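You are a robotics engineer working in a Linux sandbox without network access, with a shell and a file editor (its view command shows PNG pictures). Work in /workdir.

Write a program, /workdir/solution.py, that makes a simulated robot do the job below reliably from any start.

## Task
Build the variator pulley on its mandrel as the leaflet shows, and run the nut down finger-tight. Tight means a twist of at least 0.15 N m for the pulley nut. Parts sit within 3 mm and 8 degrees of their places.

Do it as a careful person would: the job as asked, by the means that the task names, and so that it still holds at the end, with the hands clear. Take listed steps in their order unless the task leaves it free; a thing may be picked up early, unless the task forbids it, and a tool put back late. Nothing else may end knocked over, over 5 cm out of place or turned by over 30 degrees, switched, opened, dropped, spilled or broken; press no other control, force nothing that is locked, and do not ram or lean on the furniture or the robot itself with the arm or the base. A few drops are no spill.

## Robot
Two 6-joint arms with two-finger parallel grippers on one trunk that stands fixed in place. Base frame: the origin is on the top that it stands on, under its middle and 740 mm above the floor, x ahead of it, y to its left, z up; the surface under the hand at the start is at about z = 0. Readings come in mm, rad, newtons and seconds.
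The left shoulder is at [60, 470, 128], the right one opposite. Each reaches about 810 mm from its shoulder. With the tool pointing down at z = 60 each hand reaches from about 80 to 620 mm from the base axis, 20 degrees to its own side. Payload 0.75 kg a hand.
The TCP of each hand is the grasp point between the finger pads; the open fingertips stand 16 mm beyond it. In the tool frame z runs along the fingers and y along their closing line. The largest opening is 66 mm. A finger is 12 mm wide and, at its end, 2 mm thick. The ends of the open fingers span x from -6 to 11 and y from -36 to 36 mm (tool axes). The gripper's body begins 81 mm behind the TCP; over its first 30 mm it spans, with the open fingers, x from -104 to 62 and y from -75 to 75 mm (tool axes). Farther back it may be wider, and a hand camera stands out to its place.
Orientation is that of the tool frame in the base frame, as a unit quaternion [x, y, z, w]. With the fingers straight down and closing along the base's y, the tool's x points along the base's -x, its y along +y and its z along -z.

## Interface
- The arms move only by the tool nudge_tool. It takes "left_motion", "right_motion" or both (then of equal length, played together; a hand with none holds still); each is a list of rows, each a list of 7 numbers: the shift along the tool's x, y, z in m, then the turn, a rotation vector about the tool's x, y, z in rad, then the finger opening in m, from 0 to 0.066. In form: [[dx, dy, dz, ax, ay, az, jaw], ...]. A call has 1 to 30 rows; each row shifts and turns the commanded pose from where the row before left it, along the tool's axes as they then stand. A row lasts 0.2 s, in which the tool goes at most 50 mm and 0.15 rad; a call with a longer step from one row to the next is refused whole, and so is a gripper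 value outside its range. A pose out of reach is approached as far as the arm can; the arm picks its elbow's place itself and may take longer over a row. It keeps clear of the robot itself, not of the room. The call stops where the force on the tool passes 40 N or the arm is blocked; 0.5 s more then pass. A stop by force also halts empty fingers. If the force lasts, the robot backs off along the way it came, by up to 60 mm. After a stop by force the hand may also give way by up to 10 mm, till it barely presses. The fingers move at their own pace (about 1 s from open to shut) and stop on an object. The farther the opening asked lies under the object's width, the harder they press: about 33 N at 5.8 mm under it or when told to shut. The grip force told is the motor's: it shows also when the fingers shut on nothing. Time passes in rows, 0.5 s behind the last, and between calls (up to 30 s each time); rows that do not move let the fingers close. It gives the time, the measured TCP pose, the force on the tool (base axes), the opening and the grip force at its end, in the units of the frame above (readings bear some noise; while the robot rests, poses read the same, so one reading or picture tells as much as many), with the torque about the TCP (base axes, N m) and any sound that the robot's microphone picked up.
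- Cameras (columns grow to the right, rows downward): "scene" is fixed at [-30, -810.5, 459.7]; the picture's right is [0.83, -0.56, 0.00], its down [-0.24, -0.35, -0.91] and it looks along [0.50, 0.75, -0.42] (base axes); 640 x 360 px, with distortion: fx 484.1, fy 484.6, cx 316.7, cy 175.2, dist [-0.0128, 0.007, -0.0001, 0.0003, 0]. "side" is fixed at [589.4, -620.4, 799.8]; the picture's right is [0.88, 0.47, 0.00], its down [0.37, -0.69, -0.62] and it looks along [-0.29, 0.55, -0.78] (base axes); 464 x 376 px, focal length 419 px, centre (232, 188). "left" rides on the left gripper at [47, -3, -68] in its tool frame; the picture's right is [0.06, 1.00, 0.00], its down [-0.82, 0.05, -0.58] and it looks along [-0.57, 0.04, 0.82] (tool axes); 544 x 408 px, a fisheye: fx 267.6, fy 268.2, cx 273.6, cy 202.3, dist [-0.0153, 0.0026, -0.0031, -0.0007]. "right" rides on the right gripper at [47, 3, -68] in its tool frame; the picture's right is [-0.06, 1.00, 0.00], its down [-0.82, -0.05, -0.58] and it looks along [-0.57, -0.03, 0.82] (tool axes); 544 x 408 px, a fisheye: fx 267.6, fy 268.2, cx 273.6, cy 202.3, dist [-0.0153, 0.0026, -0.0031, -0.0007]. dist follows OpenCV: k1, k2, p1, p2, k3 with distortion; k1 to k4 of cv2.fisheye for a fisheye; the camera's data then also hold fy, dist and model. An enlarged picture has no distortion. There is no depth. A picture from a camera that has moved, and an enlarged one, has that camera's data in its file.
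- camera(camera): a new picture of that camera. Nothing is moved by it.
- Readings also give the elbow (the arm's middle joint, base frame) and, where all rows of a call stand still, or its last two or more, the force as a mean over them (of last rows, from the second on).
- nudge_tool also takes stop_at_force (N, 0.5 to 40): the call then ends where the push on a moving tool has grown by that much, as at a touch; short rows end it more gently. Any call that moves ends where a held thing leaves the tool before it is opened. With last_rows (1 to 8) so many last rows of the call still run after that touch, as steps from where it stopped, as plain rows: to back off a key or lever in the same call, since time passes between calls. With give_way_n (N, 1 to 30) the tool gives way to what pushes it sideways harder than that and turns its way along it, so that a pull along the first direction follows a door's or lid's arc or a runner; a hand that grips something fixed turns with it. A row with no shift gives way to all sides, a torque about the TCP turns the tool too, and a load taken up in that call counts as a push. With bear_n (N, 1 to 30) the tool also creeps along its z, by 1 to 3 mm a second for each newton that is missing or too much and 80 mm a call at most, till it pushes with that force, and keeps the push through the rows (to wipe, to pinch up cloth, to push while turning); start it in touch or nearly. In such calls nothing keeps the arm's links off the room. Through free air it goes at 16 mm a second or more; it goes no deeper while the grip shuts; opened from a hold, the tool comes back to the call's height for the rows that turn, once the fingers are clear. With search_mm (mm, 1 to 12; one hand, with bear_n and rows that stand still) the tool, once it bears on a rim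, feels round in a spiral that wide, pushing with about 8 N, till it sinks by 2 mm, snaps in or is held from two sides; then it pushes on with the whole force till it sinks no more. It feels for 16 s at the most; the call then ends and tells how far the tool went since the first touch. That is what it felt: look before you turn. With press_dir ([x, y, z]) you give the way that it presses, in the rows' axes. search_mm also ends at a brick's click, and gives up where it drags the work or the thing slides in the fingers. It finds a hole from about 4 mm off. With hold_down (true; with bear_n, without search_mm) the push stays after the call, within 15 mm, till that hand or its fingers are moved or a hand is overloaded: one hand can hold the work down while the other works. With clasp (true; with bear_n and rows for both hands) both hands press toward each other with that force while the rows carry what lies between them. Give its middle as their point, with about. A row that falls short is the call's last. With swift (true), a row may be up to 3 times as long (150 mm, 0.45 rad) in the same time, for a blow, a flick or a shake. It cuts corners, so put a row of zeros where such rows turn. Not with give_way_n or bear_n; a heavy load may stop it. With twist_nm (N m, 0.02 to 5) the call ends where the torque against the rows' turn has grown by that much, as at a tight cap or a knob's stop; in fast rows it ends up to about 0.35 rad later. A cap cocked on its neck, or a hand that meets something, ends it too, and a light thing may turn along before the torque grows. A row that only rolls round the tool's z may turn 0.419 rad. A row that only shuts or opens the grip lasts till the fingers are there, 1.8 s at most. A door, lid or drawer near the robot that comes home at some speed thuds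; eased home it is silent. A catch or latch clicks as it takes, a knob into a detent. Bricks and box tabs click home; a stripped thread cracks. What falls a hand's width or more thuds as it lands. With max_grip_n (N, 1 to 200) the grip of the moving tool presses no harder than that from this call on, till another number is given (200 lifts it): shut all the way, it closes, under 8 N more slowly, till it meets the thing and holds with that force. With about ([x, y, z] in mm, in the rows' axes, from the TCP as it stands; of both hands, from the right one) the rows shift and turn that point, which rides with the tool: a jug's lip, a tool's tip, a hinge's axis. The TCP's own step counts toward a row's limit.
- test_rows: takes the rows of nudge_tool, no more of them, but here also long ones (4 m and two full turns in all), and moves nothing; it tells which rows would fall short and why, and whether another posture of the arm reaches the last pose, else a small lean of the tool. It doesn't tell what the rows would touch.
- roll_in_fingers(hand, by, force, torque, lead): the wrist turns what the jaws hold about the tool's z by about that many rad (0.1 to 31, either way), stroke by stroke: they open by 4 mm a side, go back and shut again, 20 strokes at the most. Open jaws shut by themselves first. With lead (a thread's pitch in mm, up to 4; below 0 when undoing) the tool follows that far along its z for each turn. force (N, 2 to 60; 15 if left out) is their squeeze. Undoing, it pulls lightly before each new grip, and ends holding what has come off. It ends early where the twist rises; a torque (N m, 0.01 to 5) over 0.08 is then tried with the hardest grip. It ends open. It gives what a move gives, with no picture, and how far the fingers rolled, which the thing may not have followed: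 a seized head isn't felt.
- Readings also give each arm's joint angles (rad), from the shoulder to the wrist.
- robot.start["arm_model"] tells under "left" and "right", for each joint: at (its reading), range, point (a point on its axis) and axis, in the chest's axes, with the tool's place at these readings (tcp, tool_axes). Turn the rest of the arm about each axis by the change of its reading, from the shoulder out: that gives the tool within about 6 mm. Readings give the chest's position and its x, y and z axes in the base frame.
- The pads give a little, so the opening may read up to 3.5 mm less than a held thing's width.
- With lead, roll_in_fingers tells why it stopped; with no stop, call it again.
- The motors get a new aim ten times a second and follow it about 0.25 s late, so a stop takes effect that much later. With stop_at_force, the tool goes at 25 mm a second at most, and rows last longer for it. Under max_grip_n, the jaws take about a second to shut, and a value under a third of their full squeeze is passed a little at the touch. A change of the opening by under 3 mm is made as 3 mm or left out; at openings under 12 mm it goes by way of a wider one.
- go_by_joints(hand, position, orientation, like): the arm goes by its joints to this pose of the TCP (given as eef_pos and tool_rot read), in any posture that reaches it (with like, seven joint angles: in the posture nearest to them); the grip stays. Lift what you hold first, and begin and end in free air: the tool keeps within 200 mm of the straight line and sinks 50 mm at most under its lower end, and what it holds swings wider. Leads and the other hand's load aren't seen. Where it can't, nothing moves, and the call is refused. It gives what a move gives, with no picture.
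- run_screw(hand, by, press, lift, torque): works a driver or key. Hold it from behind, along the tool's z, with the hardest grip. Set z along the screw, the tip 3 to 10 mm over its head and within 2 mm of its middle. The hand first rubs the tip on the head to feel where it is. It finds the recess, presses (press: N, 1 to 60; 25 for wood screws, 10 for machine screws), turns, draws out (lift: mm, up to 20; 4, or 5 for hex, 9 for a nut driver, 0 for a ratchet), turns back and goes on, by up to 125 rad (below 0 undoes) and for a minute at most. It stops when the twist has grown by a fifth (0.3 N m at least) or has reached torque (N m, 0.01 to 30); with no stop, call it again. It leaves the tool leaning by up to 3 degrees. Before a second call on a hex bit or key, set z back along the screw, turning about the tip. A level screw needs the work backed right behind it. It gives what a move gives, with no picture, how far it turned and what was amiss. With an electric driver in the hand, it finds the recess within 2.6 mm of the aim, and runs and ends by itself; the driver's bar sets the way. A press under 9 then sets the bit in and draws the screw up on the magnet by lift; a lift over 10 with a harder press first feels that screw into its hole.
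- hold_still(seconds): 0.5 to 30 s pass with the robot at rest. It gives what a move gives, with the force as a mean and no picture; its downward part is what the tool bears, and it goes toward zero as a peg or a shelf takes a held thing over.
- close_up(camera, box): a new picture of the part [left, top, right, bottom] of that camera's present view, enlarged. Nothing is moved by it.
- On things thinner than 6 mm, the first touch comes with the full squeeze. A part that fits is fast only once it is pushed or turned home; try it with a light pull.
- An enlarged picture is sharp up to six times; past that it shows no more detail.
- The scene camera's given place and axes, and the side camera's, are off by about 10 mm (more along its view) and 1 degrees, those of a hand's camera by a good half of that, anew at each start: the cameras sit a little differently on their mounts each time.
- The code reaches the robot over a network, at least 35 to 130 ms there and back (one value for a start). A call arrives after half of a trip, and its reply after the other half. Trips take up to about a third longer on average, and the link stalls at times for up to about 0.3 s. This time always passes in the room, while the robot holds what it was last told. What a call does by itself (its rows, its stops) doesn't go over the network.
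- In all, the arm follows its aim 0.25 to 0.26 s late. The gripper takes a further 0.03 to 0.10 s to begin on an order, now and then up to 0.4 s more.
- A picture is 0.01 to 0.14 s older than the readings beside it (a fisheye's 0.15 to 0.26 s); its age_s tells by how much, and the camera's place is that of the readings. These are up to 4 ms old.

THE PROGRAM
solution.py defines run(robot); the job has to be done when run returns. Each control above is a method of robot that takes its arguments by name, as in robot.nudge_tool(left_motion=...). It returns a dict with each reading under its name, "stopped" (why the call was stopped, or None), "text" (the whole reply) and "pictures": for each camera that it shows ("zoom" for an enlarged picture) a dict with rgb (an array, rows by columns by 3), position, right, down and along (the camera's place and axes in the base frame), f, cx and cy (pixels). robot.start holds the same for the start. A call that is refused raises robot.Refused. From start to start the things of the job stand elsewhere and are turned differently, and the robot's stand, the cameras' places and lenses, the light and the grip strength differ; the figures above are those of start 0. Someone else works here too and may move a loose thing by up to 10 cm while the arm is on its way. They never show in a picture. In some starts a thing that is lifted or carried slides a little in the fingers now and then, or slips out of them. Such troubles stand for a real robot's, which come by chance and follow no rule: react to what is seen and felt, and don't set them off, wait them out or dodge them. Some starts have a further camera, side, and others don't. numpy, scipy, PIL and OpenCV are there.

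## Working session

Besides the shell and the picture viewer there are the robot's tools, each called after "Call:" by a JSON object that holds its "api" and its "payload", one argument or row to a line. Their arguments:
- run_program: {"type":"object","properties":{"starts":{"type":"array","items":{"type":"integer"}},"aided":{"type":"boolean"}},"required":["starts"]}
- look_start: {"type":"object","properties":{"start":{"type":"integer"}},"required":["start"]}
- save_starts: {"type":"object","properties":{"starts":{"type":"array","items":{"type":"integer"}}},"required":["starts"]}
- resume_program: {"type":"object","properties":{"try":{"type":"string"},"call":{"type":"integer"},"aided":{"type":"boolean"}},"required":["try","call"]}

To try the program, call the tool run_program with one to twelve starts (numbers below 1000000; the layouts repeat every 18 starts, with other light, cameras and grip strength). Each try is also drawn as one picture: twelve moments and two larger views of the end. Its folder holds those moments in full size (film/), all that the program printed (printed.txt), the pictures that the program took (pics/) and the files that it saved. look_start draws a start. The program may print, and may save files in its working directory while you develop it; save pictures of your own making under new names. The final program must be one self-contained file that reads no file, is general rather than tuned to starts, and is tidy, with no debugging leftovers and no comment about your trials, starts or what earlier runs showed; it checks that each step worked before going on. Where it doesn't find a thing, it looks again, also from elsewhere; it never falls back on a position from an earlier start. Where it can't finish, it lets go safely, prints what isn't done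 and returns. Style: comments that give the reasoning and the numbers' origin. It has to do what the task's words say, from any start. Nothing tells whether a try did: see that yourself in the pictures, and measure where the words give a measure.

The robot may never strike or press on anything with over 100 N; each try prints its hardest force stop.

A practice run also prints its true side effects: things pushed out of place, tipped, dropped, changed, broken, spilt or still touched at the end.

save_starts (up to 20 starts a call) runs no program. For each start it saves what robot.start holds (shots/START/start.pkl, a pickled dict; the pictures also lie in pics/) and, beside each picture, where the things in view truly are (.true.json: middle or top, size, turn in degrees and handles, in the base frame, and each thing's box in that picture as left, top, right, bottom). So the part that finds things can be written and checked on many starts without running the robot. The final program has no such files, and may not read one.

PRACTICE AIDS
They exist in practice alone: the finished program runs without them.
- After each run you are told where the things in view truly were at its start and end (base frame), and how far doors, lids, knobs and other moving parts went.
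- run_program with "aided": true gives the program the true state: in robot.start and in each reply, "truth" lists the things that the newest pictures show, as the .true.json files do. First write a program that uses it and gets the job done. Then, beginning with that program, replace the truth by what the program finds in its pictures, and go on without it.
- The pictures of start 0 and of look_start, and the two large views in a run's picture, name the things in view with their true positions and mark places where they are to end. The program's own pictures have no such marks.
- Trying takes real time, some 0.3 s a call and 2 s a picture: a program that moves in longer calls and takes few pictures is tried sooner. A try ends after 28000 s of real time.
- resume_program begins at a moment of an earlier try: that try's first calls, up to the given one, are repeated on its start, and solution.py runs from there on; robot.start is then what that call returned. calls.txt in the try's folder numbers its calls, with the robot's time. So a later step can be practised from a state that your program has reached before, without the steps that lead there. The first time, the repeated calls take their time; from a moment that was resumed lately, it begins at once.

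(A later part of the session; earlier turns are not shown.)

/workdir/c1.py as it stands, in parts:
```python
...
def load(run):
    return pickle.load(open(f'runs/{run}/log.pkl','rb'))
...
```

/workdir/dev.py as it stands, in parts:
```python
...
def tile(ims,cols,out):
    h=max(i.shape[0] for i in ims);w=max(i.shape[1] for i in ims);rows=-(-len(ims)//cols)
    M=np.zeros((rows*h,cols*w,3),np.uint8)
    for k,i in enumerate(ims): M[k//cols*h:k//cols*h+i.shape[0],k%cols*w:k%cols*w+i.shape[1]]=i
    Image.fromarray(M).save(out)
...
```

```bash
cd /workdir && cat dev.py x1.py m2.py m3.py m4.py c1.py c3.py tr.py mont.py
```

```text
import glob,json,pickle,os
for _f in sorted(glob.glob('/workdir/src/[a-y]_*.py')): exec(compile(open(_f).read(),_f,'exec'))
from PIL import Image
np.set_printoptions(precision=2,suppress=True,linewidth=200)
def pic(f):
    d=json.load(open(f[:-4]+'.json')); d['rgb']=np.array(Image.open(f).convert('RGB')); return d
def draw(view,items,scale=1,color=(0,255,255),im=None):
    if im is None: im=cv2.resize(view.rgb,None,fx=scale,fy=scale,interpolation=cv2.INTER_CUBIC)
    for shape,T in items:
        hid=np.concatenate([np.zeros((0,3,3))]+[apply(t,s.triangles) for s,t in items if s is not shape])
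        p,t=view.edge_samples(shape,T,hid)
        for u in (view.pixels(apply(T,p))+.5)*scale-.5:
            cv2.circle(im,(int(round(u[0])),int(round(u[1]))),0 if scale<2 else 1,color,-1)
    return im
def tile(ims,cols,out):
    h=max(i.shape[0] for i in ims);w=max(i.shape[1] for i in ims);rows=-(-len(ims)//cols)
    M=np.zeros((rows*h,cols*w,3),np.uint8)
    for k,i in enumerate(ims): M[k//cols*h:k//cols*h+i.shape[0],k%cols*w:k%cols*w+i.shape[1]]=i
    Image.fromarray(M).save(out)
def shapefit(make,par,free,views,poses,reaches,group=None,verbose=True):
    """fit shape parameters + one object pose per group of views"""
    par=dict(par); poses=[p.copy() for p in poses]; group=group or list(range(len(views)))
    for reach in reaches:
        sh=make(**par); shs=[]
        for k in free:
            shs.append(make(**{**par,k:par[k]+1e-4}))
        n=len(free)+6*len(poses); H=np.eye(n)*1e-3; g=np.zeros(n); rows=[]
        for v,gi in zip(views,group):
            T=poses[gi]; eye=apply(inv(T),v.eye)
            P,Tn=sh.samples(eye); seen=v.sees(apply(T,P),apply(T,sh.triangles))
            P,Tn=P[seen],Tn[seen]; W=apply(T,P)
            px,nr=v.edge_normals(W,Tn@T[:3,:3].T)
            off,st=v.find_edges(px,nr,reach)
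            J=np.zeros((len(P),n))
            for j,s2 in enumerate(shs):
                P2=s2.samples(eye)[0]
                if len(P2)!=len(seen): P2=2*sh.samples(eye)[0]-make(**{**par,free[j]:par[free[j]]-1e-4}).samples(eye)[0]
                J[:,j]=np.sum((v.pixels(apply(T,P2[seen]))-px)*nr,1)/1e-4
            for j in range(6):
                d=np.zeros(6);d[j]=1e-4
                J[:,len(free)+6*gi+j]=np.sum((v.pixels(apply(displaced(T,d),P))-px)*nr,1)/1e-4
            rows.append((J,off,st))
        J,off,st=[np.vstack(a) for a in zip(*rows)]
        x=np.zeros(n); damp=np.r_[np.full(len(free),.05),np.tile([.01,.01,.01,100,100,100],len(poses))]
        for sp in [reach/2,reach/2,reach/3,reach/3,reach/4,reach/4]:
            sp=max(sp,.7)
            w=edge_weights(off-(J@x)[:,None],st,sp); ws=w.sum(1)
            x=np.linalg.solve(J.T@(J*ws[:,None])/sp**2+np.diag(damp),J.T@(w*off).sum(1)/sp**2)
        for j,k in enumerate(free): par[k]+=x[j]
        poses=[displaced(T,x[len(free)+6*i:][:6]) for i,T in enumerate(poses)]
    C=np.linalg.inv(J.T@(J*ws[:,None])/sp**2+np.diag(damp))
    if verbose: print('match',ws.mean().round(2),'rms',np.sqrt((w*(off-(J@x)[:,None])**2).sum()/w.sum()).round(2),{k:(round(float(par[k]),2),round(float(C[j,j]**.5),2)) for j,k in enumerate(free)})
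    return par,poses
def pnp(view,pts,px,T):
    from scipy.optimize import least_squares
    r=least_squares(lambda x:np.r_[(view.pixels(apply(displaced(T,x),pts))-px).ravel(),x[3:]*10],np.zeros(6)); return displaced(T,r.x)
import pickle,time,sys
np.set_printoptions(precision=2,suppress=True,linewidth=200)
OUT=open('out.txt','w')
def say(*a): print(*a,file=OUT,flush=True)
DOWN=np.diag([-1.,1,-1])
class A:
    def __init__(s,robot,h):
        s.r=robot;s.h=h;s.k=Chain(robot.start,h);s.take(robot.start);s.C=s.T.copy();s.jaw=.066;s.log=[]
    def take(s,r):
        h=s.h;s.last=r;s.T=pose(r[h+'_eef_pos'],Rotation.from_quat(r[h+'_tool_rot']).as_matrix());q=np.array(r[h+'_joint angles'])[MOVING]
        T0,J=s.k.jacobian(q); W=np.r_[[1/.07]*3,[1/.0008]*3]
        s.q=q+np.linalg.solve((J.T*W**2)@J+np.eye(6)/.0003**2,(J.T*W**2)@difference(s.T,T0))
    @property
    def qc(s): return s.k.inverse(s.C,s.q)
    def poses(s,Ts,**k):
        rows=[]
        for T in Ts:
            d=inv(s.C)@T; rows.append([*map(float,d[:3,3]/1000),*map(float,rotvec(d)),s.jaw]); s.C=T
        for i in range(0,len(rows),30): r=s.r.nudge_tool(**{s.h+'_motion':rows[i:i+30]},**k)
        s.take(r); s.log.append((s.qc,s.q,r['t'],r[s.h+'_contact_force'])); return r
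    def joints(s,qs,**k): return s.poses([s.k.forward(q) for q in qs],**k)
    def line(s,T,step=30,still=2,**k):
        d=difference(T,s.C); n=int(max(1,np.ceil(norm(d[:3])/step),np.ceil(norm(d[3:])/.13)))
        return s.poses([displaced(s.C,d*(i+1)/n) for i in range(n)]+[T]*still,**k)
from dev import *
P='runs/005_start0/pics/'
def views(ks): return [View(pic(P+k+'_zoom.png'),stated_pose(pic(P+k+'_zoom.png'))) for k in ks]
def initat(v,px,z,yaw,zc=0):
    p=v.on_level(np.array(px,float),z); return upright((p[0],p[1],zc),yaw*DEG)
def face(R=54,zf=13.6,zf0=11,ro=46.3,ri=44,zw=38,rb=13.5,rbi=11.3,rbb=10.3,zb=31.5,rh=17,zh=25,zg=24,cw=8.5,ct=9,rg=40,zc0=12,zc1=20,r0=36,rt=1.75,rtt=.9,zrib=38,zrs=36,zfo=14,r1=37.5):
    s=Shape()
    s.lathe([(rbb,0),(14,0),(R,zf0),(R,zf),(ro,zfo),(ro,zw),(ri,zw),(ri,zc1),(rh,zc0),(rh,zh),(rb,zh),(rb,zb),(rbi,zb),(rbb,zb-1),(rbb,0)],48)
    s.circle(R,zf,2).circle(R,zf0,4).circle(ro,zw,2).circle(ri,zw,2).circle(ro,zfo,4).flanks(ro,16,36,2).circle(rb,zb).circle(rbi,zb).circle(rbb,zb-1).circle(rh,zh).circle(rb,zh).circle(rh,zc0).circle(ri,zc1,2)
    def tri(c,z):
        return np.array([(2*c,0,z),(rg,-(rg-2*c)*np.tan(30*DEG),z),(rg,(rg-2*c)*np.tan(30*DEG),z)])
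    w=Shape().block(tri(cw,5+zc0*0+5),tri(cw,zg-1)).block(tri(cw,zg-1),tri(ct,zg)).outline(tri(ct,zg),1.013)
    for sg in(1,-1):
        t=tri(cw,0); w.line(t[0]+Z*zc0,t[1 if sg>0 else 2]+Z*(zc0+(zc1-zc0)*.9),1.013)
    rib=Shape().block(rectangle(r0,ri,-rt,rt,zg),rectangle(r0,ri,-rt,rt,zrs)).block(rectangle(r0,ri,-rt,rt,zrs),rectangle(r1,ri,-rtt,rtt,zrib)).outline(rectangle(r1,ri,-rtt,rtt,zrib),.51).outline(rectangle(r0,ri,-rt,rt,zrs),.51)
    for sg in(1,-1): rib.line((r0,sg*rt,zg),(r0,sg*rt,zrs),.51)
    for i in range(6): s.add(w,upright((0,0,0),i*60*DEG))
    for i in range(3): s.add(rib,upright((0,0,0),i*120*DEG))
    return s
import inspect
def defaults(f): return {k:v.default for k,v in inspect.signature(f).parameters.items()}
if __name__=='__main__':
    V=views(['069','070','072','073','080','086']); grp=[0,0,1,1,2,3]
    poses=[initat(V[0],(452/1.5,456/1.5),33,57),initat(V[2],(452/1.5,(1275-816)/1.5),33,57),initat(V[4],((1437-960)/1.5,231/1.5),33,57),initat(V[5],((1377-960)/1.5,(1061-816)/1.5),33,57)]
    poses[2]=displaced(poses[2],np.zeros(6))
    par=defaults(face)
    par,poses=shapefit(face,par,[],V,poses,[24,16,12],grp)
    par,poses=shapefit(face,par,['zf','ro','ri','zb','zh','zg','rb','rh'],V,poses,[12,8,6,4],grp)
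    par,poses=shapefit(face,par,[k for k in par if k not in('R','zw')],V,poses,[6,6,4,4,3,3,2,2],grp)
    for T in poses: print(T[:3,3],rotvec(T)/DEG)
    tile([draw(V[i],[(face(**par),poses[grp[i]])],1.2)[50:-30] for i in (0,4,5)],3,'v/a.png')
from m2 import *
def plate(R=43.5,t=3,nw=6,nr=31,rh=12,zh=10.5,rb=7.3,p0=17,p1=38,pw=6,zp=3.8):
    s=Shape(); a=np.arcsin(nw/R)
    sec=Shape()
    arc=np.linspace(a,120*DEG-a,12)
    poly=np.array([polar(R,b) for b in arc]+[polar(nw/np.sin(60*DEG),60*DEG)])
    sec.block(poly,poly+Z*t).box((9,-nw,0),(nr,nw,t))
    for z in (0,t):
        sec.circle(R,z,1.03,a,120*DEG-a); x=np.sqrt(R*R-nw*nw)
        sec.line((x,nw,z),(nr,nw,z),.53).line((x,-nw,z),(nr,-nw,z),.53).line((nr,nw,z),(nr,-nw,z),.53)
    for i in range(3): s.add(sec,upright((0,0,0),i*120*DEG))
    for i in range(6): s.add(Shape().outline(rectangle(p0,p1,-pw,pw,zp),1.53),upright((0,0,0),(30+i*60)*DEG))
    s.lathe([(rh,0),(rh,zh),(rb,zh),(rb,0)]).circle(rh,zh,.51).circle(rb,zh,.51).circle(rh,t,.51).circle(rb,0,.51)
    return s
def bush(R=10,h=33.3,rt=9.1,rb=7.2,c=.9):
    return Shape().lathe([(rb,0),(R,0),(R,h-c),(rt,h),(rb,h),(rb,0)]).circle(R,h-c,.51).circle(rt,h,.51).circle(rb,h,.51).circle(R,c,.51).flanks(R,1,32,.5)
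def nut(R=12.5,zf=2,rc=11,h=14,rb=6.4,c=.5):
    s=Shape().lathe([(rb,0),(R,0),(R,zf),(rb,zf)]).lathe([(rb,0),(rb,h)]).block(hexagon(rc,zf),hexagon(rc,h-.01)).circle(R,zf,.51).circle(R,0,.51).circle(rb,h,.51).outline(hexagon(rc-c,h),.51).outline(hexagon(rc,h-c),.51).outline(hexagon(rc,zf),.51)
    for p in hexagon(rc,0): s.line(p+Z*zf,p+Z*(h-c),.51)
    return s
def washer(R=15,h=3,rb=6.6,rbb=6.1):
    return Shape().lathe([(rbb,0),(R,0),(R,h),(rb,h),(rbb,h-.5),(rbb,0)]).circle(R,h,.51).circle(R,0,.51).circle(rb,h,.51)
def roller(R=9,h=7,c=.8,rc=6.5,rk=3):
    s=Shape().lathe([(0,-h),(R-c,-h),(R,c-h),(R,h-c),(R-c,h),(0,h)]).flanks(R,-6,6,.5)
    for g in(1,-1): s.circle(R-c,g*h,.51).circle(R,g*(h-c),.51).circle(rc,g*(h+.1),.51).circle(rk,g*(h+.1),.51)
    return s
def guide(hx=5.5,hy=8,zh=10,H=20,ly=5,sy=2.2,sx=-1.5,zs=15,c=1,cz=1.5,lx0=-5.5,lx1=5.5):
    s=Shape().box((-hx,-hy,zs),(hx,hy,H)).box((-hx,-hy,zh),(sx,hy,zs)).box((lx0,-ly,0),(sx,ly,zh))
    s.outline(rectangle(-hx,hx,-hy,hy,H),.37)
    L=lambda a,b:s.line(a,b,.37)
    L((sx,-hy,H),(sx,hy,H)); L((hx,-sy,zs),(hx,sy,zs)); L((lx0,-ly+c,0),(lx0,ly-c,0))
    for g in(1,-1):
        s.box((sx,g*sy,zh),(hx,g*hy,zs)).box((sx,g*sy,cz),(lx1,g*ly,zh))
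        for x,lx in((-hx,lx0),(hx,lx1)): L((x,g*hy,zh),(x,g*hy,H)); L((x,g*hy,zh),(x,g*ly,zh)); L((lx,g*ly,zh),(lx,g*ly,cz)); L((lx,g*ly,cz),(lx,g*(ly-c),0))
        L((-hx,g*hy,zh),(hx,g*hy,zh)); L((lx0,g*ly,cz),(lx1,g*ly,cz)); L((hx,g*sy,cz),(hx,g*sy,zs)); L((sx,g*hy,zs),(hx,g*hy,zs))
    return s
out=[]
def go(f,ks,inits,fixed,grp=None,first=[40,24,16,12,8]):
    V=views(ks); poses=[i(v) if callable(i) else initat(v,*i) for v,i in zip(V,inits)]; par=defaults(f)
    par,poses=shapefit(f,par,[],V,poses,first,verbose=False)
    par,poses=shapefit(f,par,[k for k in par if k not in fixed],V,poses,[12,8,8,6,6,4,4,3,3])
    print([(rotvec(T)/DEG).round(0) for T in poses])
    for v,T in zip(V,poses):
        im=draw(v,[(f(**par),T)]); c=v.pixels(T[:3,3]+Z*8).astype(int); r=200
        im=cv2.copyMakeBorder(im,r,r,r,r,0); out.append(cv2.resize(im[c[1]:c[1]+2*r,c[0]:c[0]+2*r],(320,320),interpolation=cv2.INTER_AREA))
if __name__=='__main__':
    q=1/.8;w=1/.9
    go(plate,['059','062','081','087'],[((225*q,259*q),10.5,54),((226*q,256*q),10.5,54),((275*w,165*w),10.5,54),((255*w,164*w),10.5,54)],['R'])
    go(bush,['064','066'],[((254*q,265*q),33,0),((254*q,314*q),33,0)],['R'])
    go(nut,['052','054'],[((135*q,231*q),14,-30),((144*q,241*q),14,-30)],['R'])
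    go(washer,['039','042','044','084','090'],[((168*q,228*q),19,0,16),((175*q,228*q),19,0,16),((193*q,194*q),19,0,16),((249*w,159*w),19,0,16),((266*w,153*w),19,0,16)],['R'])
    tile(out,5,'v/b.png')
from m3 import *
import m3
V=views(['069','070','072','073','080','086']); grp=[0,0,1,1,2,3]
poses=[pose(p,rot(np.array(r)*DEG)) for p,r in [([165.64,40.14,5.76],[1.05,-0.79,57.29]),([165.46,40.4,5.36],[1.22,-0.54,57.23]),([155.66,19.31,3.87],[0.07,0.43,57.75]),([182.84,24.68,19.11],[0.05,-0.04,56.64])]]
par={**defaults(face),'zf':13.28,'zf0':10.75,'ro':47,'ri':44.6,'rb':13.97,'rbi':11.19,'rbb':10.15,'zb':31.32,'rh':17.54,'zh':25.02,'zg':22.64,'cw':7.62,'ct':8.61,'rg':42.3,'zc0':11.91,'zc1':18.45,'r0':36.43,'rt':2.01,'rtt':1.07,'zrib':38.01,'zrs':36.12,'zfo':13.23,'r1':36.21}
par,poses=shapefit(face,par,[k for k in par if k not in('R','zw')],V,poses,[4,4,3,3,3,2,2],grp)
im=[draw(V[i],[(face(**par),poses[grp[i]])],1.3)[60:-30] for i in (0,5)]
q=1/.8;w=1/.9
go(plate,['059','062','081','087'],[((225*q,259*q),10.5,54),((226*q,256*q),10.5,54),((275*w,165*w),10.5,54),((255*w,164*w),10.5,54)],['R','t']);m3.out.clear()
def gi(px,yaw,z0): return (px,z0+20,yaw,z0)
go(guide,['015','022','025','027','030','035','037','082','083','088'],[gi((150*q,225*q),106,10),gi((187*q,255*q),106,10),gi((155*q,272*q),153,8),gi((152*q,228*q),153,8),gi((172*q,225*q),153,8),gi((150*q,262*q),93,8),gi((168*q,283*q),93,8),gi((255*w,125*w),93,8),gi((266*w,115*w),153,8),gi((268*w,141*w),93,8)],['H','hy','hx'],first=[30,20,16,12,8])
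def ri(px):
    return lambda v: pose(v.on_level(np.array(px,float),17),rot(Y*90*DEG))
go(roller,['047','049','083'],[ri((146*q,238*q)),ri((166*q,172*q)),ri((85*w,105*w))],['R'])
tile(m3.out,5,'v/b.png'); tile(im,2,'v/a.png')
from dev import *
import sys
def load(run):
    return pickle.load(open(f'runs/{run}/log.pkl','rb'))
def fit6(v,sh,T,reaches):
    for reach in reaches:
        P,Tn=v.edge_samples(sh,T)
        px,nr=v.edge_normals(apply(T,P),Tn@T[:3,:3].T); off,st=v.find_edges(px,nr,reach)
        J=np.column_stack([np.sum((v.pixels(apply(displaced(T,d*1e-4),P))-px)*nr,1)/1e-4 for d in np.eye(6)]); x=np.zeros(6)
        for sp in [reach/2,reach/2,reach/3,reach/3,reach/4,reach/4]:
            sp=max(sp,.7); w=edge_weights(off-(J@x)[:,None],st,sp); ws=w.sum(1)
            x=np.linalg.solve(J.T@(J*ws[:,None])/sp**2+np.diag([.01,.01,.1,3000,3000,3000]),J.T@(w*off).sum(1)/sp**2)
        T=displaced(T,x)
    return T,ws.mean(),np.linalg.inv(J.T@(J*ws[:,None]))
if __name__=='__main__':
  sh=mandrel_base()
  for run in ['006_start0','006_start5','006_start10']:
    st,log=load(run); out=[]
    T=[t for t in st['truth'] if t['name']=='roller weight']; c=np.mean([t['centre'] for t in T],0); M=np.array([c[0]+88,c[1]+200,0])
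    for i,(n,k,r) in enumerate(log):
        if n=='close_up' and k['box']!=[160,90,384,300]:
            p=r['pictures']['zoom']; v=View(p,stated_pose(p))
            best=None
            for dx,dy in [(0,0),(10,0),(-10,0),(0,10),(0,-10),(12,12),(-12,12),(12,-12),(-12,-12)]:
                try: b=fit6(v,sh,upright(M+[dx,dy,3]),[30,20,12,8,4,3,2,2])
                except Exception as e: continue
                if best is None or b[1]>best[1]: best=b
                if best[1]>.72: break
            if best is None: continue
            out.append((k['camera'],r,v.camera,*best))
            if run=='006_start0' and i<60: print(k['camera'],round(best[1],2),best[0][:3,3],rotvec(best[0])/DEG,np.array(r[k['camera']+'_joint angles']))
    pickle.dump((st,[(h,{a:b for a,b in r.items() if a!='pictures'},C,T,m,cov) for h,r,C,T,m,cov in out]),open(f'cal_{run}.pkl','wb')); print(run,len(out),sum(o[4]>.65 for o in out))
from c2 import *
for run,h in [('006_start0','right'),('006_start0','left'),('006_start5','left'),('006_start5','right'),('006_start10','left'),('006_start10','right')]:
    st,out=pickle.load(open(f'cal_{run}.pkl','rb')); K=Kin(st,h)
    D=[o for o in out if o[0]==h and o[4]>.74]
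    # stated camera = tool*mount + const?
    A=np.vstack([np.c_[rd(o[1],h)[0][:3,:3],np.eye(3)] for o in D]); b=np.concatenate([o[2][:3,3]-rd(o[1],h)[0][:3,3] for o in D]); x=np.linalg.lstsq(A,b,rcond=None)[0]
    print(run,h,len(D),'stated',x,(A@x-b).std().round(2))
    m0=inv(rd(D[0][1],h)[0])@D[0][2]
    for mode in ['','g','t','gt']:
      for src in ['eef','cam']:
        off=np.zeros(6);cg=np.zeros(6);ct=np.zeros(6);m=m0.copy();M=upright((*D[0][3][:2,3],0)); tot=np.zeros(27)
        for it in range(4):
            Js=[];Rs=[]
            for o in D:
                T,q=rd(o[1],h); T0,J,P,A=K.fk(q)
                if src=='cam': T[:3,:3]=(o[2]@inv(m0))[:3,:3]
                tau=np.tanh(J.T@np.r_[o[1][h+'_mean force'],np.array(o[1][h+'_wrist_torque'])*1000]/1000/np.array([1,1,1,.1,.1,.1]))*('t' in mode)
                com=apply(T,(-10,0,-110)); g=np.einsum('ij,ij->i',A,np.cross(com-P,-Z))/100*('g' in mode)
                T1,J,_,_=K.fk(q+off+cg*g+ct*tau); Tt=displaced(T,difference(T1,T0))
                Tv=M@inv(o[3])@o[2]@inv(m); r=difference(Tv,Tt)
                R=Tt[:3,:3]; Jm=np.kron(np.eye(2),R); JM=np.zeros((6,3));JM[0,0]=JM[1,1]=JM[5,2]=-1;JM[:3,2]=-np.cross(Z,Tv[:3,3]-M[:3,3])
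                w=np.array([1,1,1,200,200,200])/.3
                Js.append(np.c_[J,J*g,J*tau,Jm,JM]*w[:,None]);Rs.append(r*w)
            J=np.vstack(Js);r=np.concatenate(Rs); pr=1/np.r_[[.01,.01,.01,.04,.04,.04],[.005]*6,[.005]*6,[5]*3,[.01]*3,30,30,.1]**2
            x=np.linalg.solve(J.T@J+np.diag(pr),J.T@r-pr*tot); tot+=x
            off,cg,ct=tot[:6],tot[6:12],tot[12:18]; m=pose(x[18:21],rot(x[21:24]))@m; M=displaced(M,np.r_[x[24:26],0,0,0,x[26]])
        print('  ',mode.ljust(2),src,'rms',(r.reshape(-1,6)/w).std(0)*[1,1,1,57,57,57],'off',off/DEG,'m',tot[18:21],tot[21:24]/DEG,'M',M[:2,3],(tot[26]/DEG).round(1),('g',cg/DEG,'t',ct/DEG) if mode=='gt' and src=='cam' else '') if src=='cam' or mode=='' else 0
import json,glob,pickle
def truth(s):
    T={}
    for f in glob.glob(f'shots/{s}/pics/*.true.json'):
        for t in json.load(open(f))['things']:
            T[(t['name'],tuple(t['centre']))]=t
    return list(T.values())
if __name__=='__main__':
  for s in range(18):
    T=truth(s); st=pickle.load(open(f'shots/{s}/start.pkl','rb'))
    print(s,'L',st['left_eef_pos'],'R',st['right_eef_pos'],list(st['pictures']),'sh',st['arm_model']['left']['point'][1],st['arm_model']['right']['point'][1],st['chest position'])
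    o=''
    for n in ['steel bush','sliding pulley face','ramp plate','slide guide','thick washer','pulley nut','leaflet']:
        o+=' | '+n.split()[-1]+' '+' '.join(f"{[int(x) for x in t['centre']]}@{t['yaw']:.0f}"+(f"T{t['tilt']}" if t['tilt'] else '') for t in T if t['name']==n)
    print('   ',o)
    r=[t for t in T if t['name']=='roller weight']; print('     rollers',len(r),[int(sum(t['centre'][i] for t in r)/len(r)) for i in range(3)],r[0]['yaw'], set(t['name'] for t in T)-{'steel bush','sliding pulley face','ramp plate','slide guide','thick washer','pulley nut','leaflet','roller weight'})
import sys
from PIL import Image, ImageDraw
def mont(files,out,cols=2,scale=1.0,label=True):
    ims=[Image.open(f).convert('RGB') for f in files]
    ims=[i.resize((int(i.width*scale),int(i.height*scale)),Image.LANCZOS) for i in ims]
    w=max(i.width for i in ims);h=max(i.height for i in ims)
    rows=(len(ims)+cols-1)//cols
    M=Image.new('RGB',(w*cols,h*rows))
    for k,i in enumerate(ims):
        if label: ImageDraw.Draw(i).text((3,3),'/'.join(files[k].split('/')[-3:]),fill=(255,255,0))
        M.paste(i,((k%cols)*w,(k//cols)*h))
    M.save(out)
if __name__=='__main__':
    mont(sys.argv[4:],sys.argv[1],int(sys.argv[2]),float(sys.argv[3]))
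```

View /workdir/start0/pics/000_scene.png

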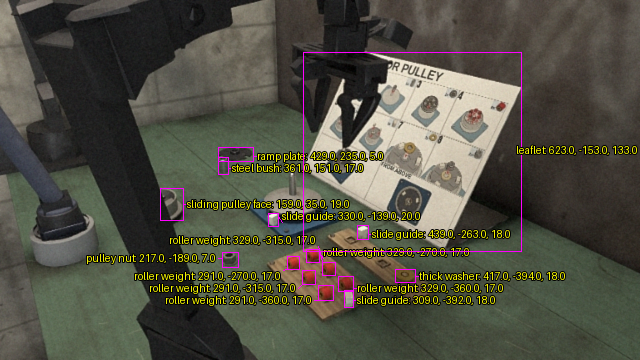

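View /workdir/start0/pics/000_side.png

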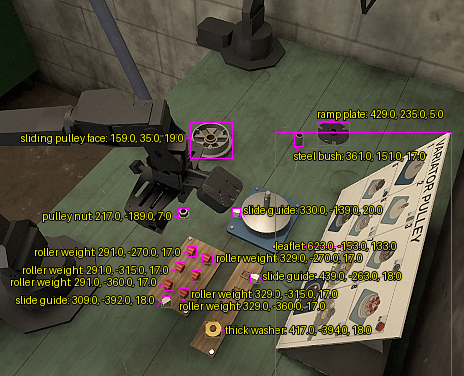

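```bash
cd /workdir && python3 tr.py; ls runs runs/005_start0 runs/006_start0; ls runs/005_start0/pics | wc -l; cat shots/0/pics/000_side.true.json | head -c 1500
```

```text
0 L [396.0, 470.7, 252.9] R [317.5, -336.5, 257.3] ['scene', 'right', 'left', 'side'] sh [60.0, 470.0, 0.0] [60.0, -470.0, 0.0] [0.1, -0.0, 128.1]
     | bush [361, 151, 17]@87 | face [159, 35, 19]@27 | plate [429, 235, 5]@24 | guide [330, -139, 20]@106 [439, -263, 18]@93 [309, -392, 18]@153 | washer [417, -394, 18]@-90 | nut [217, -189, 7]@-30 | leaflet [623, -153, 133]@-88
     rollers 6 [310, -315, 17] -90.0 set()
1 L [286.5, 33.4, 254.1] R [346.9, -231.4, 255.8] ['scene', 'right', 'left', 'side'] sh [60.0, 470.0, 0.0] [60.0, -470.0, 0.0] [0.1, 0.1, 127.8]
     | bush [213, 307, 17]@-43 | face [213, -48, 19]@168 | plate [255, 119, 5]@-107 | guide [348, 52, 10]@-111T180 [283, -411, 10]@108 [131, -215, 10]@73 | washer [417, -344, 18]@-90 | nut [504, 149, 7]@31 | leaflet [576, -120, 133]@-94
     rollers 6 [310, -265, 17] -90.0 set()
2 L [342.2, 85.9, 254.5] R [296.7, -191.0, 256.3] ['scene', 'right', 'left', 'side'] sh [60.0, 470.0, 0.0] [60.0, -470.0, 0.0] [0.0, -0.2, 127.9]
     | bush [361, 169, 17]@111 | face [195, 172, 19]@-125 | plate [367, 467, 5]@-171 | guide [473, -39, 10]@177 [209, -155, 10]@-106 [282, 52, 10]@-154 | washer [417, -244, 18]@-90 | nut [243, 360, 7]@-114 | leaflet [608, 72, 133]@-89
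     rollers 6 [310, -165, 17] -90.0 set()
3 L [287.4, 25.6, 254.5] R [293.0, -198.0, 313.7] ['scene', 'right', 'left', 'side'] sh [60.0, 470.0, 0.0] [60.0, -470.0, 0.0] [-0.0, -0.0, 128.0]
     | bush [248, 340, 17]@-147 | face [212, 101, 19]@6 | plate [496, 344, 5]@-135 | guide [122, -200, 10]@-93 [494, -238, 10]@-108 [469, -87, 10]@171 | washer [417, -294, 18]@-90 | nut [460, 120, 7]@-140 | leaflet [601, 6, 133]@-92
     rollers 6 [310, -215, 17] -90.0 set()
4 L [300.7, 470.6, 324.7] R [311.3, -336.2, 338.4] ['scene', 'right', 'left', 'side'] sh [60.0, 470.0, 0.0] [60.0, -470.0, 0.0] [0.1, -0.1, 127.8]
     | bush [341, -57, 17]@-154 | face [226, 158, 19]@113 | plate [248, 351, 5]@-109 | guide [333, -330, 10]@138 [144, -128, 10]@-39 [321, -257, 10]@113 | washer [267, -344, 18]@-90 | nut [344, -107, 7]@-93 | leaflet [489, -97, 133]@-90
     rollers 6 [160, -265, 17] -90.0 set()
5 L [344.0, 78.7, 254.9] R [335.4, -248.7, 256.6] ['scene', 'right', 'left', 'side'] sh [60.0, 470.0, 0.0] [60.0, -470.0, 0.0] [-0.0, -0.2, 128.1]
     | bush [164, -11, 17]@-43 | face [201, 183, 19]@79 | plate [435, 355, 5]@119 | guide [406, 205, 10]@-109 [513, -269, 10]@111 [367, 178, 10]@55 | washer [367, -244, 18]@-90 | nut [201, 45, 7]@65 | leaflet [584, 40, 133]@-90
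     rollers 6 [260, -165, 17] -90.0 set()
6 L [311.1, 166.4, 256.0] R [337.1, -103.0, 254.9] ['scene', 'right', 'left', 'side'] sh [60.0, 470.0, 0.0] [60.0, -470.0, 0.0] [0.1, 0.0, 128.2]
     | bush [325, 234, 17]@113 | face [149, 139, 19]@-169 | plate [399, 389, 5]@-94 | guide [323, 155, 20]@-120 [500, -202, 10]@-117 [225, -195, 18]@-88 | washer [317, -194, 18]@-90 | nut [144, 44, 7]@72 | leaflet [508, 91, 133]@-96
     rollers 6 [210, -115, 17] -90.0 set()
7 L [323.5, 140.2, 255.3] R [275.6, -85.3, 277.5] ['scene', 'right', 'left', 'side'] sh [60.0, 470.0, 0.0] [60.0, -470.0, 0.0] [0.0, -0.0, 127.9]
     | bush [332, 207, 17]@-57 | face [208, 309, 19]@175 | plate [377, 472, 5]@92 | guide [106, 79, 10]@28 [346, -212, 10]@96 [-45, -60, 10]@108 | washer [267, -194, 18]@-90 | nut [327, -40, 7]@-60 | leaflet [471, 30, 133]@-89
     rollers 6 [160, -115, 17] -90.0 set()
8 L [396.3, 469.5, 251.5] R [351.8, -459.0, 256.9] ['scene', 'right', 'left', 'side'] sh [60.0, 470.0, 0.0] [60.0, -470.0, 0.0] [-0.1, -0.2, 128.0]
     | bush [179, 185, 17]@17 | face [231, 80, 19]@115 | plate [386, 239, 5]@-132 | guide [356, 63, 10]@114 [206, -35, 10]@-58 [296, -199, 10]@-26 | washer [317, -394, 18]@-90 | nut [174, -99, 7]@-86 | leaflet [493, -75, 133]@-89
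     rollers 6 [210, -315, 17] -90.0 set()
9 L [325.5, 134.8, 255.6] R [306.6, -175.3, 299.2] ['scene', 'right', 'left', 'side'] sh [60.0, 470.0, 0.0] [60.0, -470.0, 0.0] [-0.1, -0.1, 127.9]
     | bush [291, 364, 17]@-120 | face [253, 140, 19]@79 | plate [432, 345, 5]@18 | guide [466, -152, 10]@33 [421, 139, 6]@83T90 [283, 51, 10]@-62 | washer [410, -186, 13]@-89T13 | nut [481, -59, 7]@53 | leaflet [627, 2, 133]@-91
     rollers 6 [311, -165, 17] -90.0 set()
10 L [396.3, 469.3, 251.2] R [329.2, -256.7, 256.5] ['scene', 'right', 'left', 'side'] sh [60.0, 470.0, 0.0] [60.0, -470.0, 0.0] [0.0, -0.1, 128.0]
     | bush [141, 44, 17]@-116 | face [211, 287, 19]@23 | plate [224, 496, 5]@143 | guide [295, -290, 10]@61 [109, 5, 10]@-174 [336, 130, 10]@162 | washer [271, -171, 10]@-97 | nut [330, -36, 7]@128 | leaflet [484, 90, 133]@-90
     rollers 6 [160, -115, 17] -89.0 set()
11 L [347.3, 61.1, 254.1] R [307.6, -283.8, 257.2] ['scene', 'right', 'left', 'side'] sh [60.0, 470.0, 0.0] [60.0, -470.0, 0.0] [-0.1, 0.0, 128.0]
     | bush [215, 68, 17]@-33 | face [146, 242, 19]@131 | plate [437, 218, 5]@-114 | guide [367, 78, 10]@-138 [294, 109, 10]@-81 [272, -55, 10]@42 | washer [420, -279, 12]@-102T11 | nut [442, 54, 7]@70 | leaflet [636, -101, 133]@-91
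     rollers 6 [308, -265, 17] -90.0 set()
12 L [325.5, 136.5, 255.3] R [315.9, -158.1, 255.8] ['scene', 'right', 'left', 'side'] sh [60.0, 470.0, 0.0] [60.0, -470.0, 0.0] [0.1, -0.1, 128.1]
     | bush [45, 324, 17]@5 | face [169, 254, 19]@74 | plate [344, 382, 5]@153 | guide [130, 70, 10]@46 [367, 57, 6]@118T90 [378, -58, 10]@-128 | washer [316, -244, 18]@-89 | nut [310, 228, 7]@124 | leaflet [504, -53, 133]@-90
     rollers 6 [210, -165, 17] -90.0 set()
13 L [395.9, 470.2, 252.0] R [313.9, -276.0, 257.0] ['scene', 'right', 'left', 'side'] sh [60.0, 470.0, 0.0] [60.0, -470.0, 0.0] [-0.1, 0.0, 127.8]
     | bush [223, 274, 17]@21 | face [124, 134, 19]@93 | plate [322, 274, 5]@-42 | guide [383, -166, 10]@-148 [372, -239, 10]@110 [492, -277, 10]@58 | washer [311, -277, 12]@-101T10 | nut [80, -41, 7]@164 | leaflet [527, -19, 133]@-86
     rollers 6 [210, -265, 17] -90.0 set()
14 L [300.6, 470.0, 324.6] R [306.1, -284.0, 331.9] ['scene', 'right', 'left', 'side'] sh [60.0, 470.0, 0.0] [60.0, -470.0, 0.0] [-0.0, -0.0, 128.0]
     | bush [294, 68, 17]@-57 | face [174, 168, 19]@-14 | plate [350, 216, 5]@-153 | guide [313, -139, 6]@-11T90 [311, -398, 10]@39 [348, 40, 10]@-169 | washer [411, -324, 10]@-95 | nut [275, -143, 7]@155 | leaflet [578, -73, 133]@-89
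     rollers 6 [306, -265, 17] -90.0 set()
15 L [299.9, 186.1, 256.0] R [339.2, -98.2, 254.7] ['scene', 'right', 'left', 'side'] sh [60.0, 470.0, 0.0] [60.0, -470.0, 0.0] [-0.1, 0.2, 127.9]
     | bush [126, 262, 17]@112 | face [325, 406, 19]@169 | plate [474, 370, 5]@91 | guide [180, 151, 10]@161 [476, -158, 10]@-14 [396, -288, 10]@-9 | washer [364, -143, 14]@-95 | nut [194, 59, 7]@-111 | leaflet [567, 92, 133]@-90
     rollers 6 [258, -115, 17] -90.0 set()
16 L [324.1, 140.1, 255.6] R [328.3, -130.1, 255.9] ['scene', 'right', 'left', 'side'] sh [60.0, 470.0, 0.0] [60.0, -470.0, 0.0] [0.0, -0.0, 128.0]
     | bush [402, 442, 17]@90 | face [187, 54, 19]@175 | plate [262, 322, 5]@-168 | guide [482, -145, 10]@16 [446, -258, 10]@6 [78, -144, 10]@-76 | washer [367, -244, 18]@-90 | nut [398, 208, 7]@101 | leaflet [564, 115, 133]@-94
     rollers 6 [260, -165, 17] -89.0 set()
17 L [396.8, 469.6, 281.4] R [389.7, -445.2, 287.1] ['scene', 'right', 'left', 'side'] sh [60.0, 470.0, 0.0] [60.0, -470.0, 0.0] [0.1, -0.1, 127.9]
     | bush [186, -75, 17]@88 | face [341, 120, 19]@-106 | plate [141, 213, 5]@-66 | guide [137, -65, 10]@-20 [39, -115, 10]@-6 [373, -357, 10]@138 | washer [321, -296, 14]@-107 | nut [303, 240, 7]@33 | leaflet [532, -84, 133]@-90
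     rollers 6 [210, -265, 17] -90.0 set()
runs:
002_start0
003_start0
004_start0
005_start0
006_start0
006_start10
006_start5
007_start4

runs/005_start0:
calls.txt
film
film.png
log.pkl
pics
printed.txt
solution.py

runs/006_start0:
calls.txt
film
film.png
log.pkl
pics
printed.txt
solution.py
102
{"time_s": 0.0, "things": [{"name": "steel bush", "centre": [361.0, 151.0, 17.0], "size": [20.0, 20.0, 33.0], "yaw": 87.0, "tilt": 0, "foot_top_z": [0.0, 33.0], "box": [294, 133, 303, 146]}, {"name": "sliding pulley face", "centre": [159.0, 35.0, 19.0], "size": [108.0, 108.0, 38.0], "yaw": 27.0, "tilt": 0, "foot_top_z": [0.0, 38.0], "box": [190, 122, 232, 158]}, {"name": "ramp plate", "centre": [429.0, 235.0, 5.0], "size": [87.0, 87.0, 10.0], "yaw": 24.0, "tilt": 0, "foot_top_z": [0.0, 11.0], "box": [317, 122, 349, 145]}, {"name": "roller weight", "centre": [291.0, -270.0, 17.0], "size": [18.0, 18.0, 14.0], "yaw": -90.0, "tilt": 90, "foot_top_z": [8.0, 26.0], "box": [187, 246, 196, 256]}, {"name": "roller weight", "centre": [291.0, -315.0, 17.0], "size": [18.0, 18.0, 14.0], "yaw": -91.0, "tilt": 90, "foot_top_z": [7.0, 27.0], "box": [175, 262, 185, 273]}, {"name": "roller weight", "centre": [291.0, -360.0, 17.0], "size": [18.0, 18.0, 14.0], "yaw": -90.0, "tilt": 90, "foot_top_z": [8.0, 26.0], "box": [163, 279, 173, 290]}, {"name": "roller weight", "centre": [329.0, -270.0, 17.0], "size": [18.0, 18.0, 14.0], "yaw": -90.0, "tilt": 90, "foot_top_z": [8.0, 26.0], "box": [202, 253, 212, 263]}, {"name": "roller weight", "centre": [329.0, -315.0, 17.0], "size": [18.0, 18.0, 14.0], "yaw": -90.0, "tilt": 90, "foot_top_z": [8.0, 26.0], "box": [191, 270, 201, 281]}, {"name": "roller weight", "centre": [329.0, -360.0, 17.0], "size": [18.0, 18.0, 14.0], "yaw": -90.0, "tilt": 90, "foot_top
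```

```bash
cd /workdir && cat runs/006_start0/calls.txt | head -30; cat runs/006_start0/solution.py | tail -60; ls runs/006_start0/pics | head -40
```

```text
1 1.8 s nudge_tool
2 3.6 s nudge_tool
3 4.5 s nudge_tool
4 4.5 s close_up
5 4.7 s camera
6 5.9 s nudge_tool
7 6.0 s close_up
8 6.1 s camera
9 7.2 s nudge_tool
10 7.2 s close_up
11 7.4 s camera
12 11.3 s nudge_tool
13 11.4 s close_up
14 12.2 s nudge_tool
15 12.3 s close_up
16 13.2 s nudge_tool
17 13.3 s close_up
18 14.7 s nudge_tool
19 14.8 s close_up
20 15.8 s nudge_tool
21 15.9 s close_up
22 16.7 s nudge_tool
23 16.8 s close_up
24 17.7 s nudge_tool
25 17.8 s close_up
26 18.6 s nudge_tool
27 18.7 s close_up
28 19.5 s nudge_tool
29 19.6 s close_up
30 20.5 s nudge_tool
    def go(s,h,p,R,**k):
        p0,R0=s.pose(h); p=np.array(p,float)
        rows=s.rows(p0,R0,p,R,s.jaw[h])
        for i in range(0,len(rows),30):
            r=s.call('nudge_tool',**{h+'_motion':rows[i:i+30]},**k)
        p1,R1=s.pose(h)
        print(h,'go',p,'err',p1-p,'rot',np.degrees(Rot.from_matrix(R1@R.T).as_rotvec()),'F',r[h+'_contact_force'],r['stopped'],list(r['pictures']),r['t'])
    def save(s): pickle.dump((s.r.start,s.log),open('log.pkl','wb'))
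def camR(c): return np.array([c['right'],c['down'],c['along']],float).T
def project(c,P):
    q=(np.atleast_2d(P)-c['position'])@camR(c)
    x,y=q[:,0]/q[:,2],q[:,1]/q[:,2]; r=np.hypot(x,y)+1e-12
    if c.get('model')=='fisheye':
        t=np.arctan2(np.hypot(q[:,0],q[:,1]),q[:,2]);k=c['dist'];td=t*(1+k[0]*t**2+k[1]*t**4+k[2]*t**6+k[3]*t**8)
        rr=np.hypot(q[:,0],q[:,1])+1e-12; x,y=q[:,0]/rr*td,q[:,1]/rr*td
    elif c.get('model')=='radial':
        k=c['dist'];s=1+k[0]*r**2+k[1]*r**4+k[4]*r**6; x,y=x*s,y*s
    return np.c_[c['f']*x+c['cx'],c.get('fy',c['f'])*y+c['cy']]
def _mount(s,h):
    st=s.r.start;c=st['pictures'][h]; R=Rot.from_quat(st[h+'_tool_rot']).as_matrix(); p=np.array(st[h+'_eef_pos'])
    return R.T@(c['position']-p),R.T@camR(c)
X.mount=_mount
def _cam(s,h):
    c=dict(s.r.start['pictures'][h])
    if h in('left','right'):
        t,M=s.mount(h);p,R=s.pose(h);c['position']=p+R@t; A=R@M; c['right'],c['down'],c['along']=A.T
    return c
X.cam=_cam
def _zoom(s,h,P,rad):
    c=s.cam(h);uv=project(c,np.array(P,float))[0];d=np.linalg.norm(np.array(P)-c['position']);r=c['f']*rad/d
    H,W=c['rgb'].shape[:2]
    b=[max(0,uv[0]-r),max(0,uv[1]-r),min(W,uv[0]+r),min(H,uv[1]+r)]
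    return s.call('close_up',camera=h,box=[int(round(v)) for v in b])
X.zoom=_zoom
def _view(s,h,P,dist,yaw=0,tilt=0,off=0):
    # camera looks at P from dist; tilt pitches the tool
    t,M=s.mount(h);R=Rz(np.radians(yaw))@Ry(np.radians(tilt))@DOWN
    a=R@M@np.array([0,-np.sin(np.radians(off)),np.cos(np.radians(off))])
    s.go(h,np.array(P)-a*dist-R@t,R)
X.view=_view
def run(robot):
    x=X(robot); rs=np.random.RandomState(1)
    T=[t for t in robot.start['truth'] if t['name']=='roller weight']
    c=np.mean([t['centre'] for t in T],0); M=np.array([c[0]+88,c[1]+200,45])
    for h,sg in(('left',1),('right',-1)):
        p,R=x.pose(h); x.go(h,[300,sg*430,260],DOWN)
    for h,sg in(('left',1),('right',-1)):
        for w in (.066,.04,.02):
            x.jaw[h]=w; x.call('nudge_tool',**{h+'_motion':[[0,0,0,0,0,0,w]]})
            x.call('close_up',camera=h,box=[160,90,384,300]); x.call('camera',camera=h)
        x.jaw[h]=.066
        az=np.degrees(np.arctan2(M[1]-sg*470,M[0]-60))
        for i in range(22):
            yaw=az+[0,0,0,0,0,40,80,120,120,80,40,0,-40,-80,-120,-120,-80,-40,0,0,0,0][i]
            tilt=rs.uniform(-12,12); d=rs.uniform(200,300)
            if abs(yaw)>70: d=max(d,250)
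            o=np.r_[rs.uniform(-50,20),rs.uniform(-60,60),0]
            x.view(h,M+o,d,yaw,tilt,12); x.zoom(h,M,100)
        x.go(h,[300,sg*430,260],DOWN)
    x.save()
000_left.json
000_left.png
000_right.json
000_right.png
000_scene.json
000_scene.png
000_side.json
000_side.png
004_zoom.json
004_zoom.png
005_left.json
005_left.png
008_zoom.json
008_zoom.png
009_left.json
009_left.png
011_zoom.json
011_zoom.png
012_left.json
012_left.png
015_zoom.json
015_zoom.png
017_zoom.json
017_zoom.png
019_zoom.json
019_zoom.png
021_zoom.json
021_zoom.png
023_zoom.json
023_zoom.png
026_zoom.json
026_zoom.png
028_zoom.json
028_zoom.png
030_zoom.json
030_zoom.png
032_zoom.json
032_zoom.png
034_zoom.json
034_zoom.png
```

```bash
cd /workdir && python3 mont.py v/a.png 3 0.9 shots/{1,2,3,7,9,12}/pics/000_right.png
```

```text
(no output)
```

View /workdir/v/a.png

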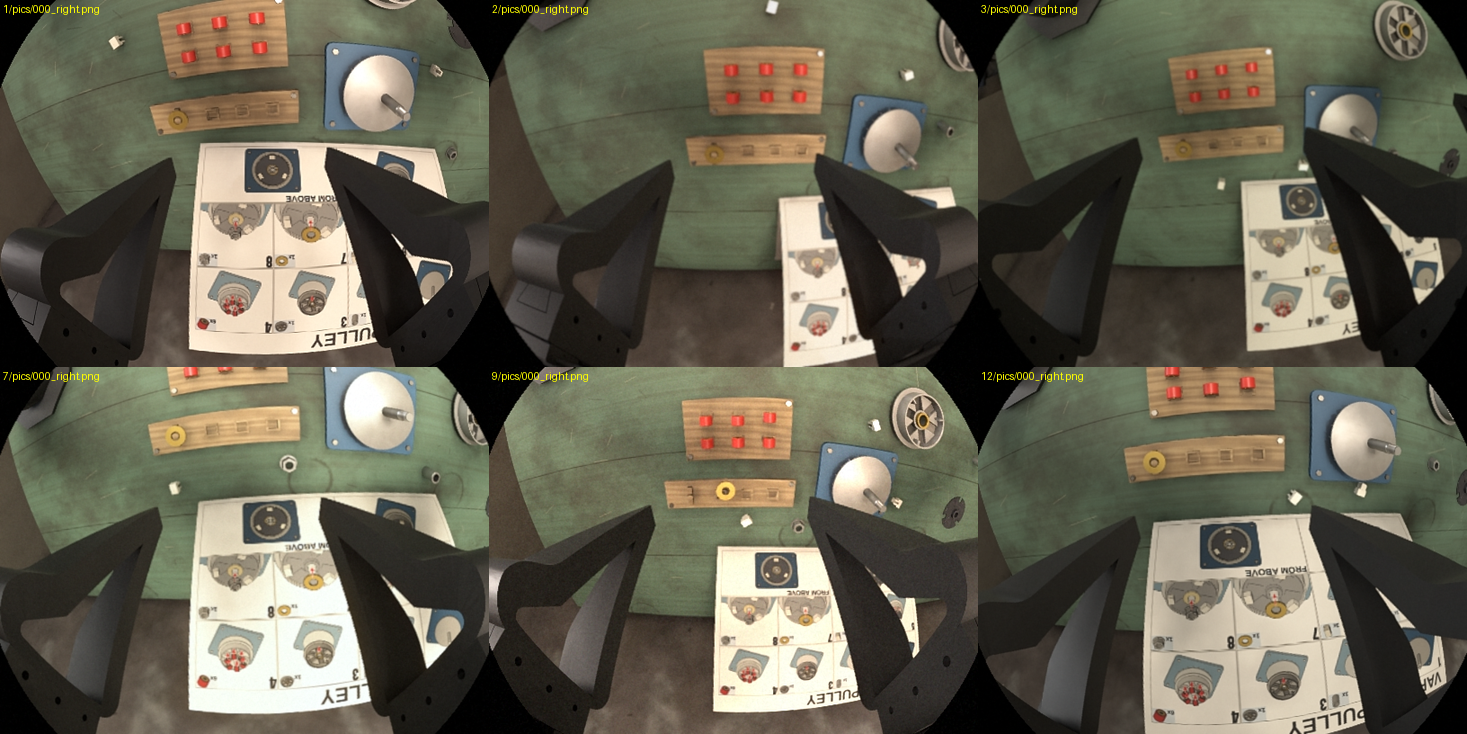

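```bash
cd /workdir && python3 - <<'E'
from dev import *
ims=[]
for run in ['006_start0','006_start5','006_start10']:
    st,log=pickle.load(open(f'runs/{run}/log.pkl','rb'))
    for i,(n,k,r) in enumerate(log):
        if n=='close_up' and k['box']==[160,90,384,300]:
            p=r['pictures']['zoom']
            h=k['camera']
            print(run,i,h,r.get(h+'_grip_width'),{a:b for a,b in p.items() if a in('f','cx','cy','age_s')},p['rgb'].shape)
            if run=='006_start0': ims.append((255*(p['rgb']/255.)**.6).astype(np.uint8))
tile(ims,3,'v/a.png')
E
```

```text
006_start0 3 left 65.9 {'f': 568.4, 'cx': 276.3, 'cy': 291.6, 'age_s': 0.231} (544, 544, 3)
006_start0 6 left 40.0 {'f': 568.4, 'cx': 276.3, 'cy': 291.6, 'age_s': 0.233} (544, 544, 3)
006_start0 9 left 20.2 {'f': 568.4, 'cx': 276.3, 'cy': 291.6, 'age_s': 0.233} (544, 544, 3)
006_start0 57 right 65.9 {'f': 568.4, 'cx': 276.3, 'cy': 291.6, 'age_s': 0.192} (544, 544, 3)
006_start0 60 right 40.0 {'f': 568.4, 'cx': 276.3, 'cy': 291.6, 'age_s': 0.205} (544, 544, 3)
006_start0 63 right 20.2 {'f': 568.4, 'cx': 276.3, 'cy': 291.6, 'age_s': 0.198} (544, 544, 3)
006_start5 3 left 66.0 {'f': 568.4, 'cx': 276.3, 'cy': 291.6, 'age_s': 0.213} (544, 544, 3)
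006_start5 6 left 40.1 {'f': 568.4, 'cx': 276.3, 'cy': 291.6, 'age_s': 0.212} (544, 544, 3)
006_start5 9 left 20.1 {'f': 568.4, 'cx': 276.3, 'cy': 291.6, 'age_s': 0.2} (544, 544, 3)
006_start5 57 right 66.0 {'f': 568.4, 'cx': 276.3, 'cy': 291.6, 'age_s': 0.222} (544, 544, 3)
006_start5 60 right 40.1 {'f': 568.4, 'cx': 276.3, 'cy': 291.6, 'age_s': 0.207} (544, 544, 3)
006_start5 63 right 20.1 {'f': 568.4, 'cx': 276.3, 'cy': 291.6, 'age_s': 0.209} (544, 544, 3)
006_start10 3 left 66.0 {'f': 568.4, 'cx': 276.3, 'cy': 291.6, 'age_s': 0.232} (544, 544, 3)
006_start10 6 left 40.0 {'f': 568.4, 'cx': 276.3, 'cy': 291.6, 'age_s': 0.223} (544, 544, 3)
006_start10 9 left 20.0 {'f': 568.4, 'cx': 276.3, 'cy': 291.6, 'age_s': 0.215} (544, 544, 3)
006_start10 57 right 66.0 {'f': 568.4, 'cx': 276.3, 'cy': 291.6, 'age_s': 0.194} (544, 544, 3)
006_start10 60 right 40.0 {'f': 568.4, 'cx': 276.3, 'cy': 291.6, 'age_s': 0.181} (544, 544, 3)
006_start10 63 right 20.0 {'f': 568.4, 'cx': 276.3, 'cy': 291.6, 'age_s': 0.187} (544, 544, 3)
```

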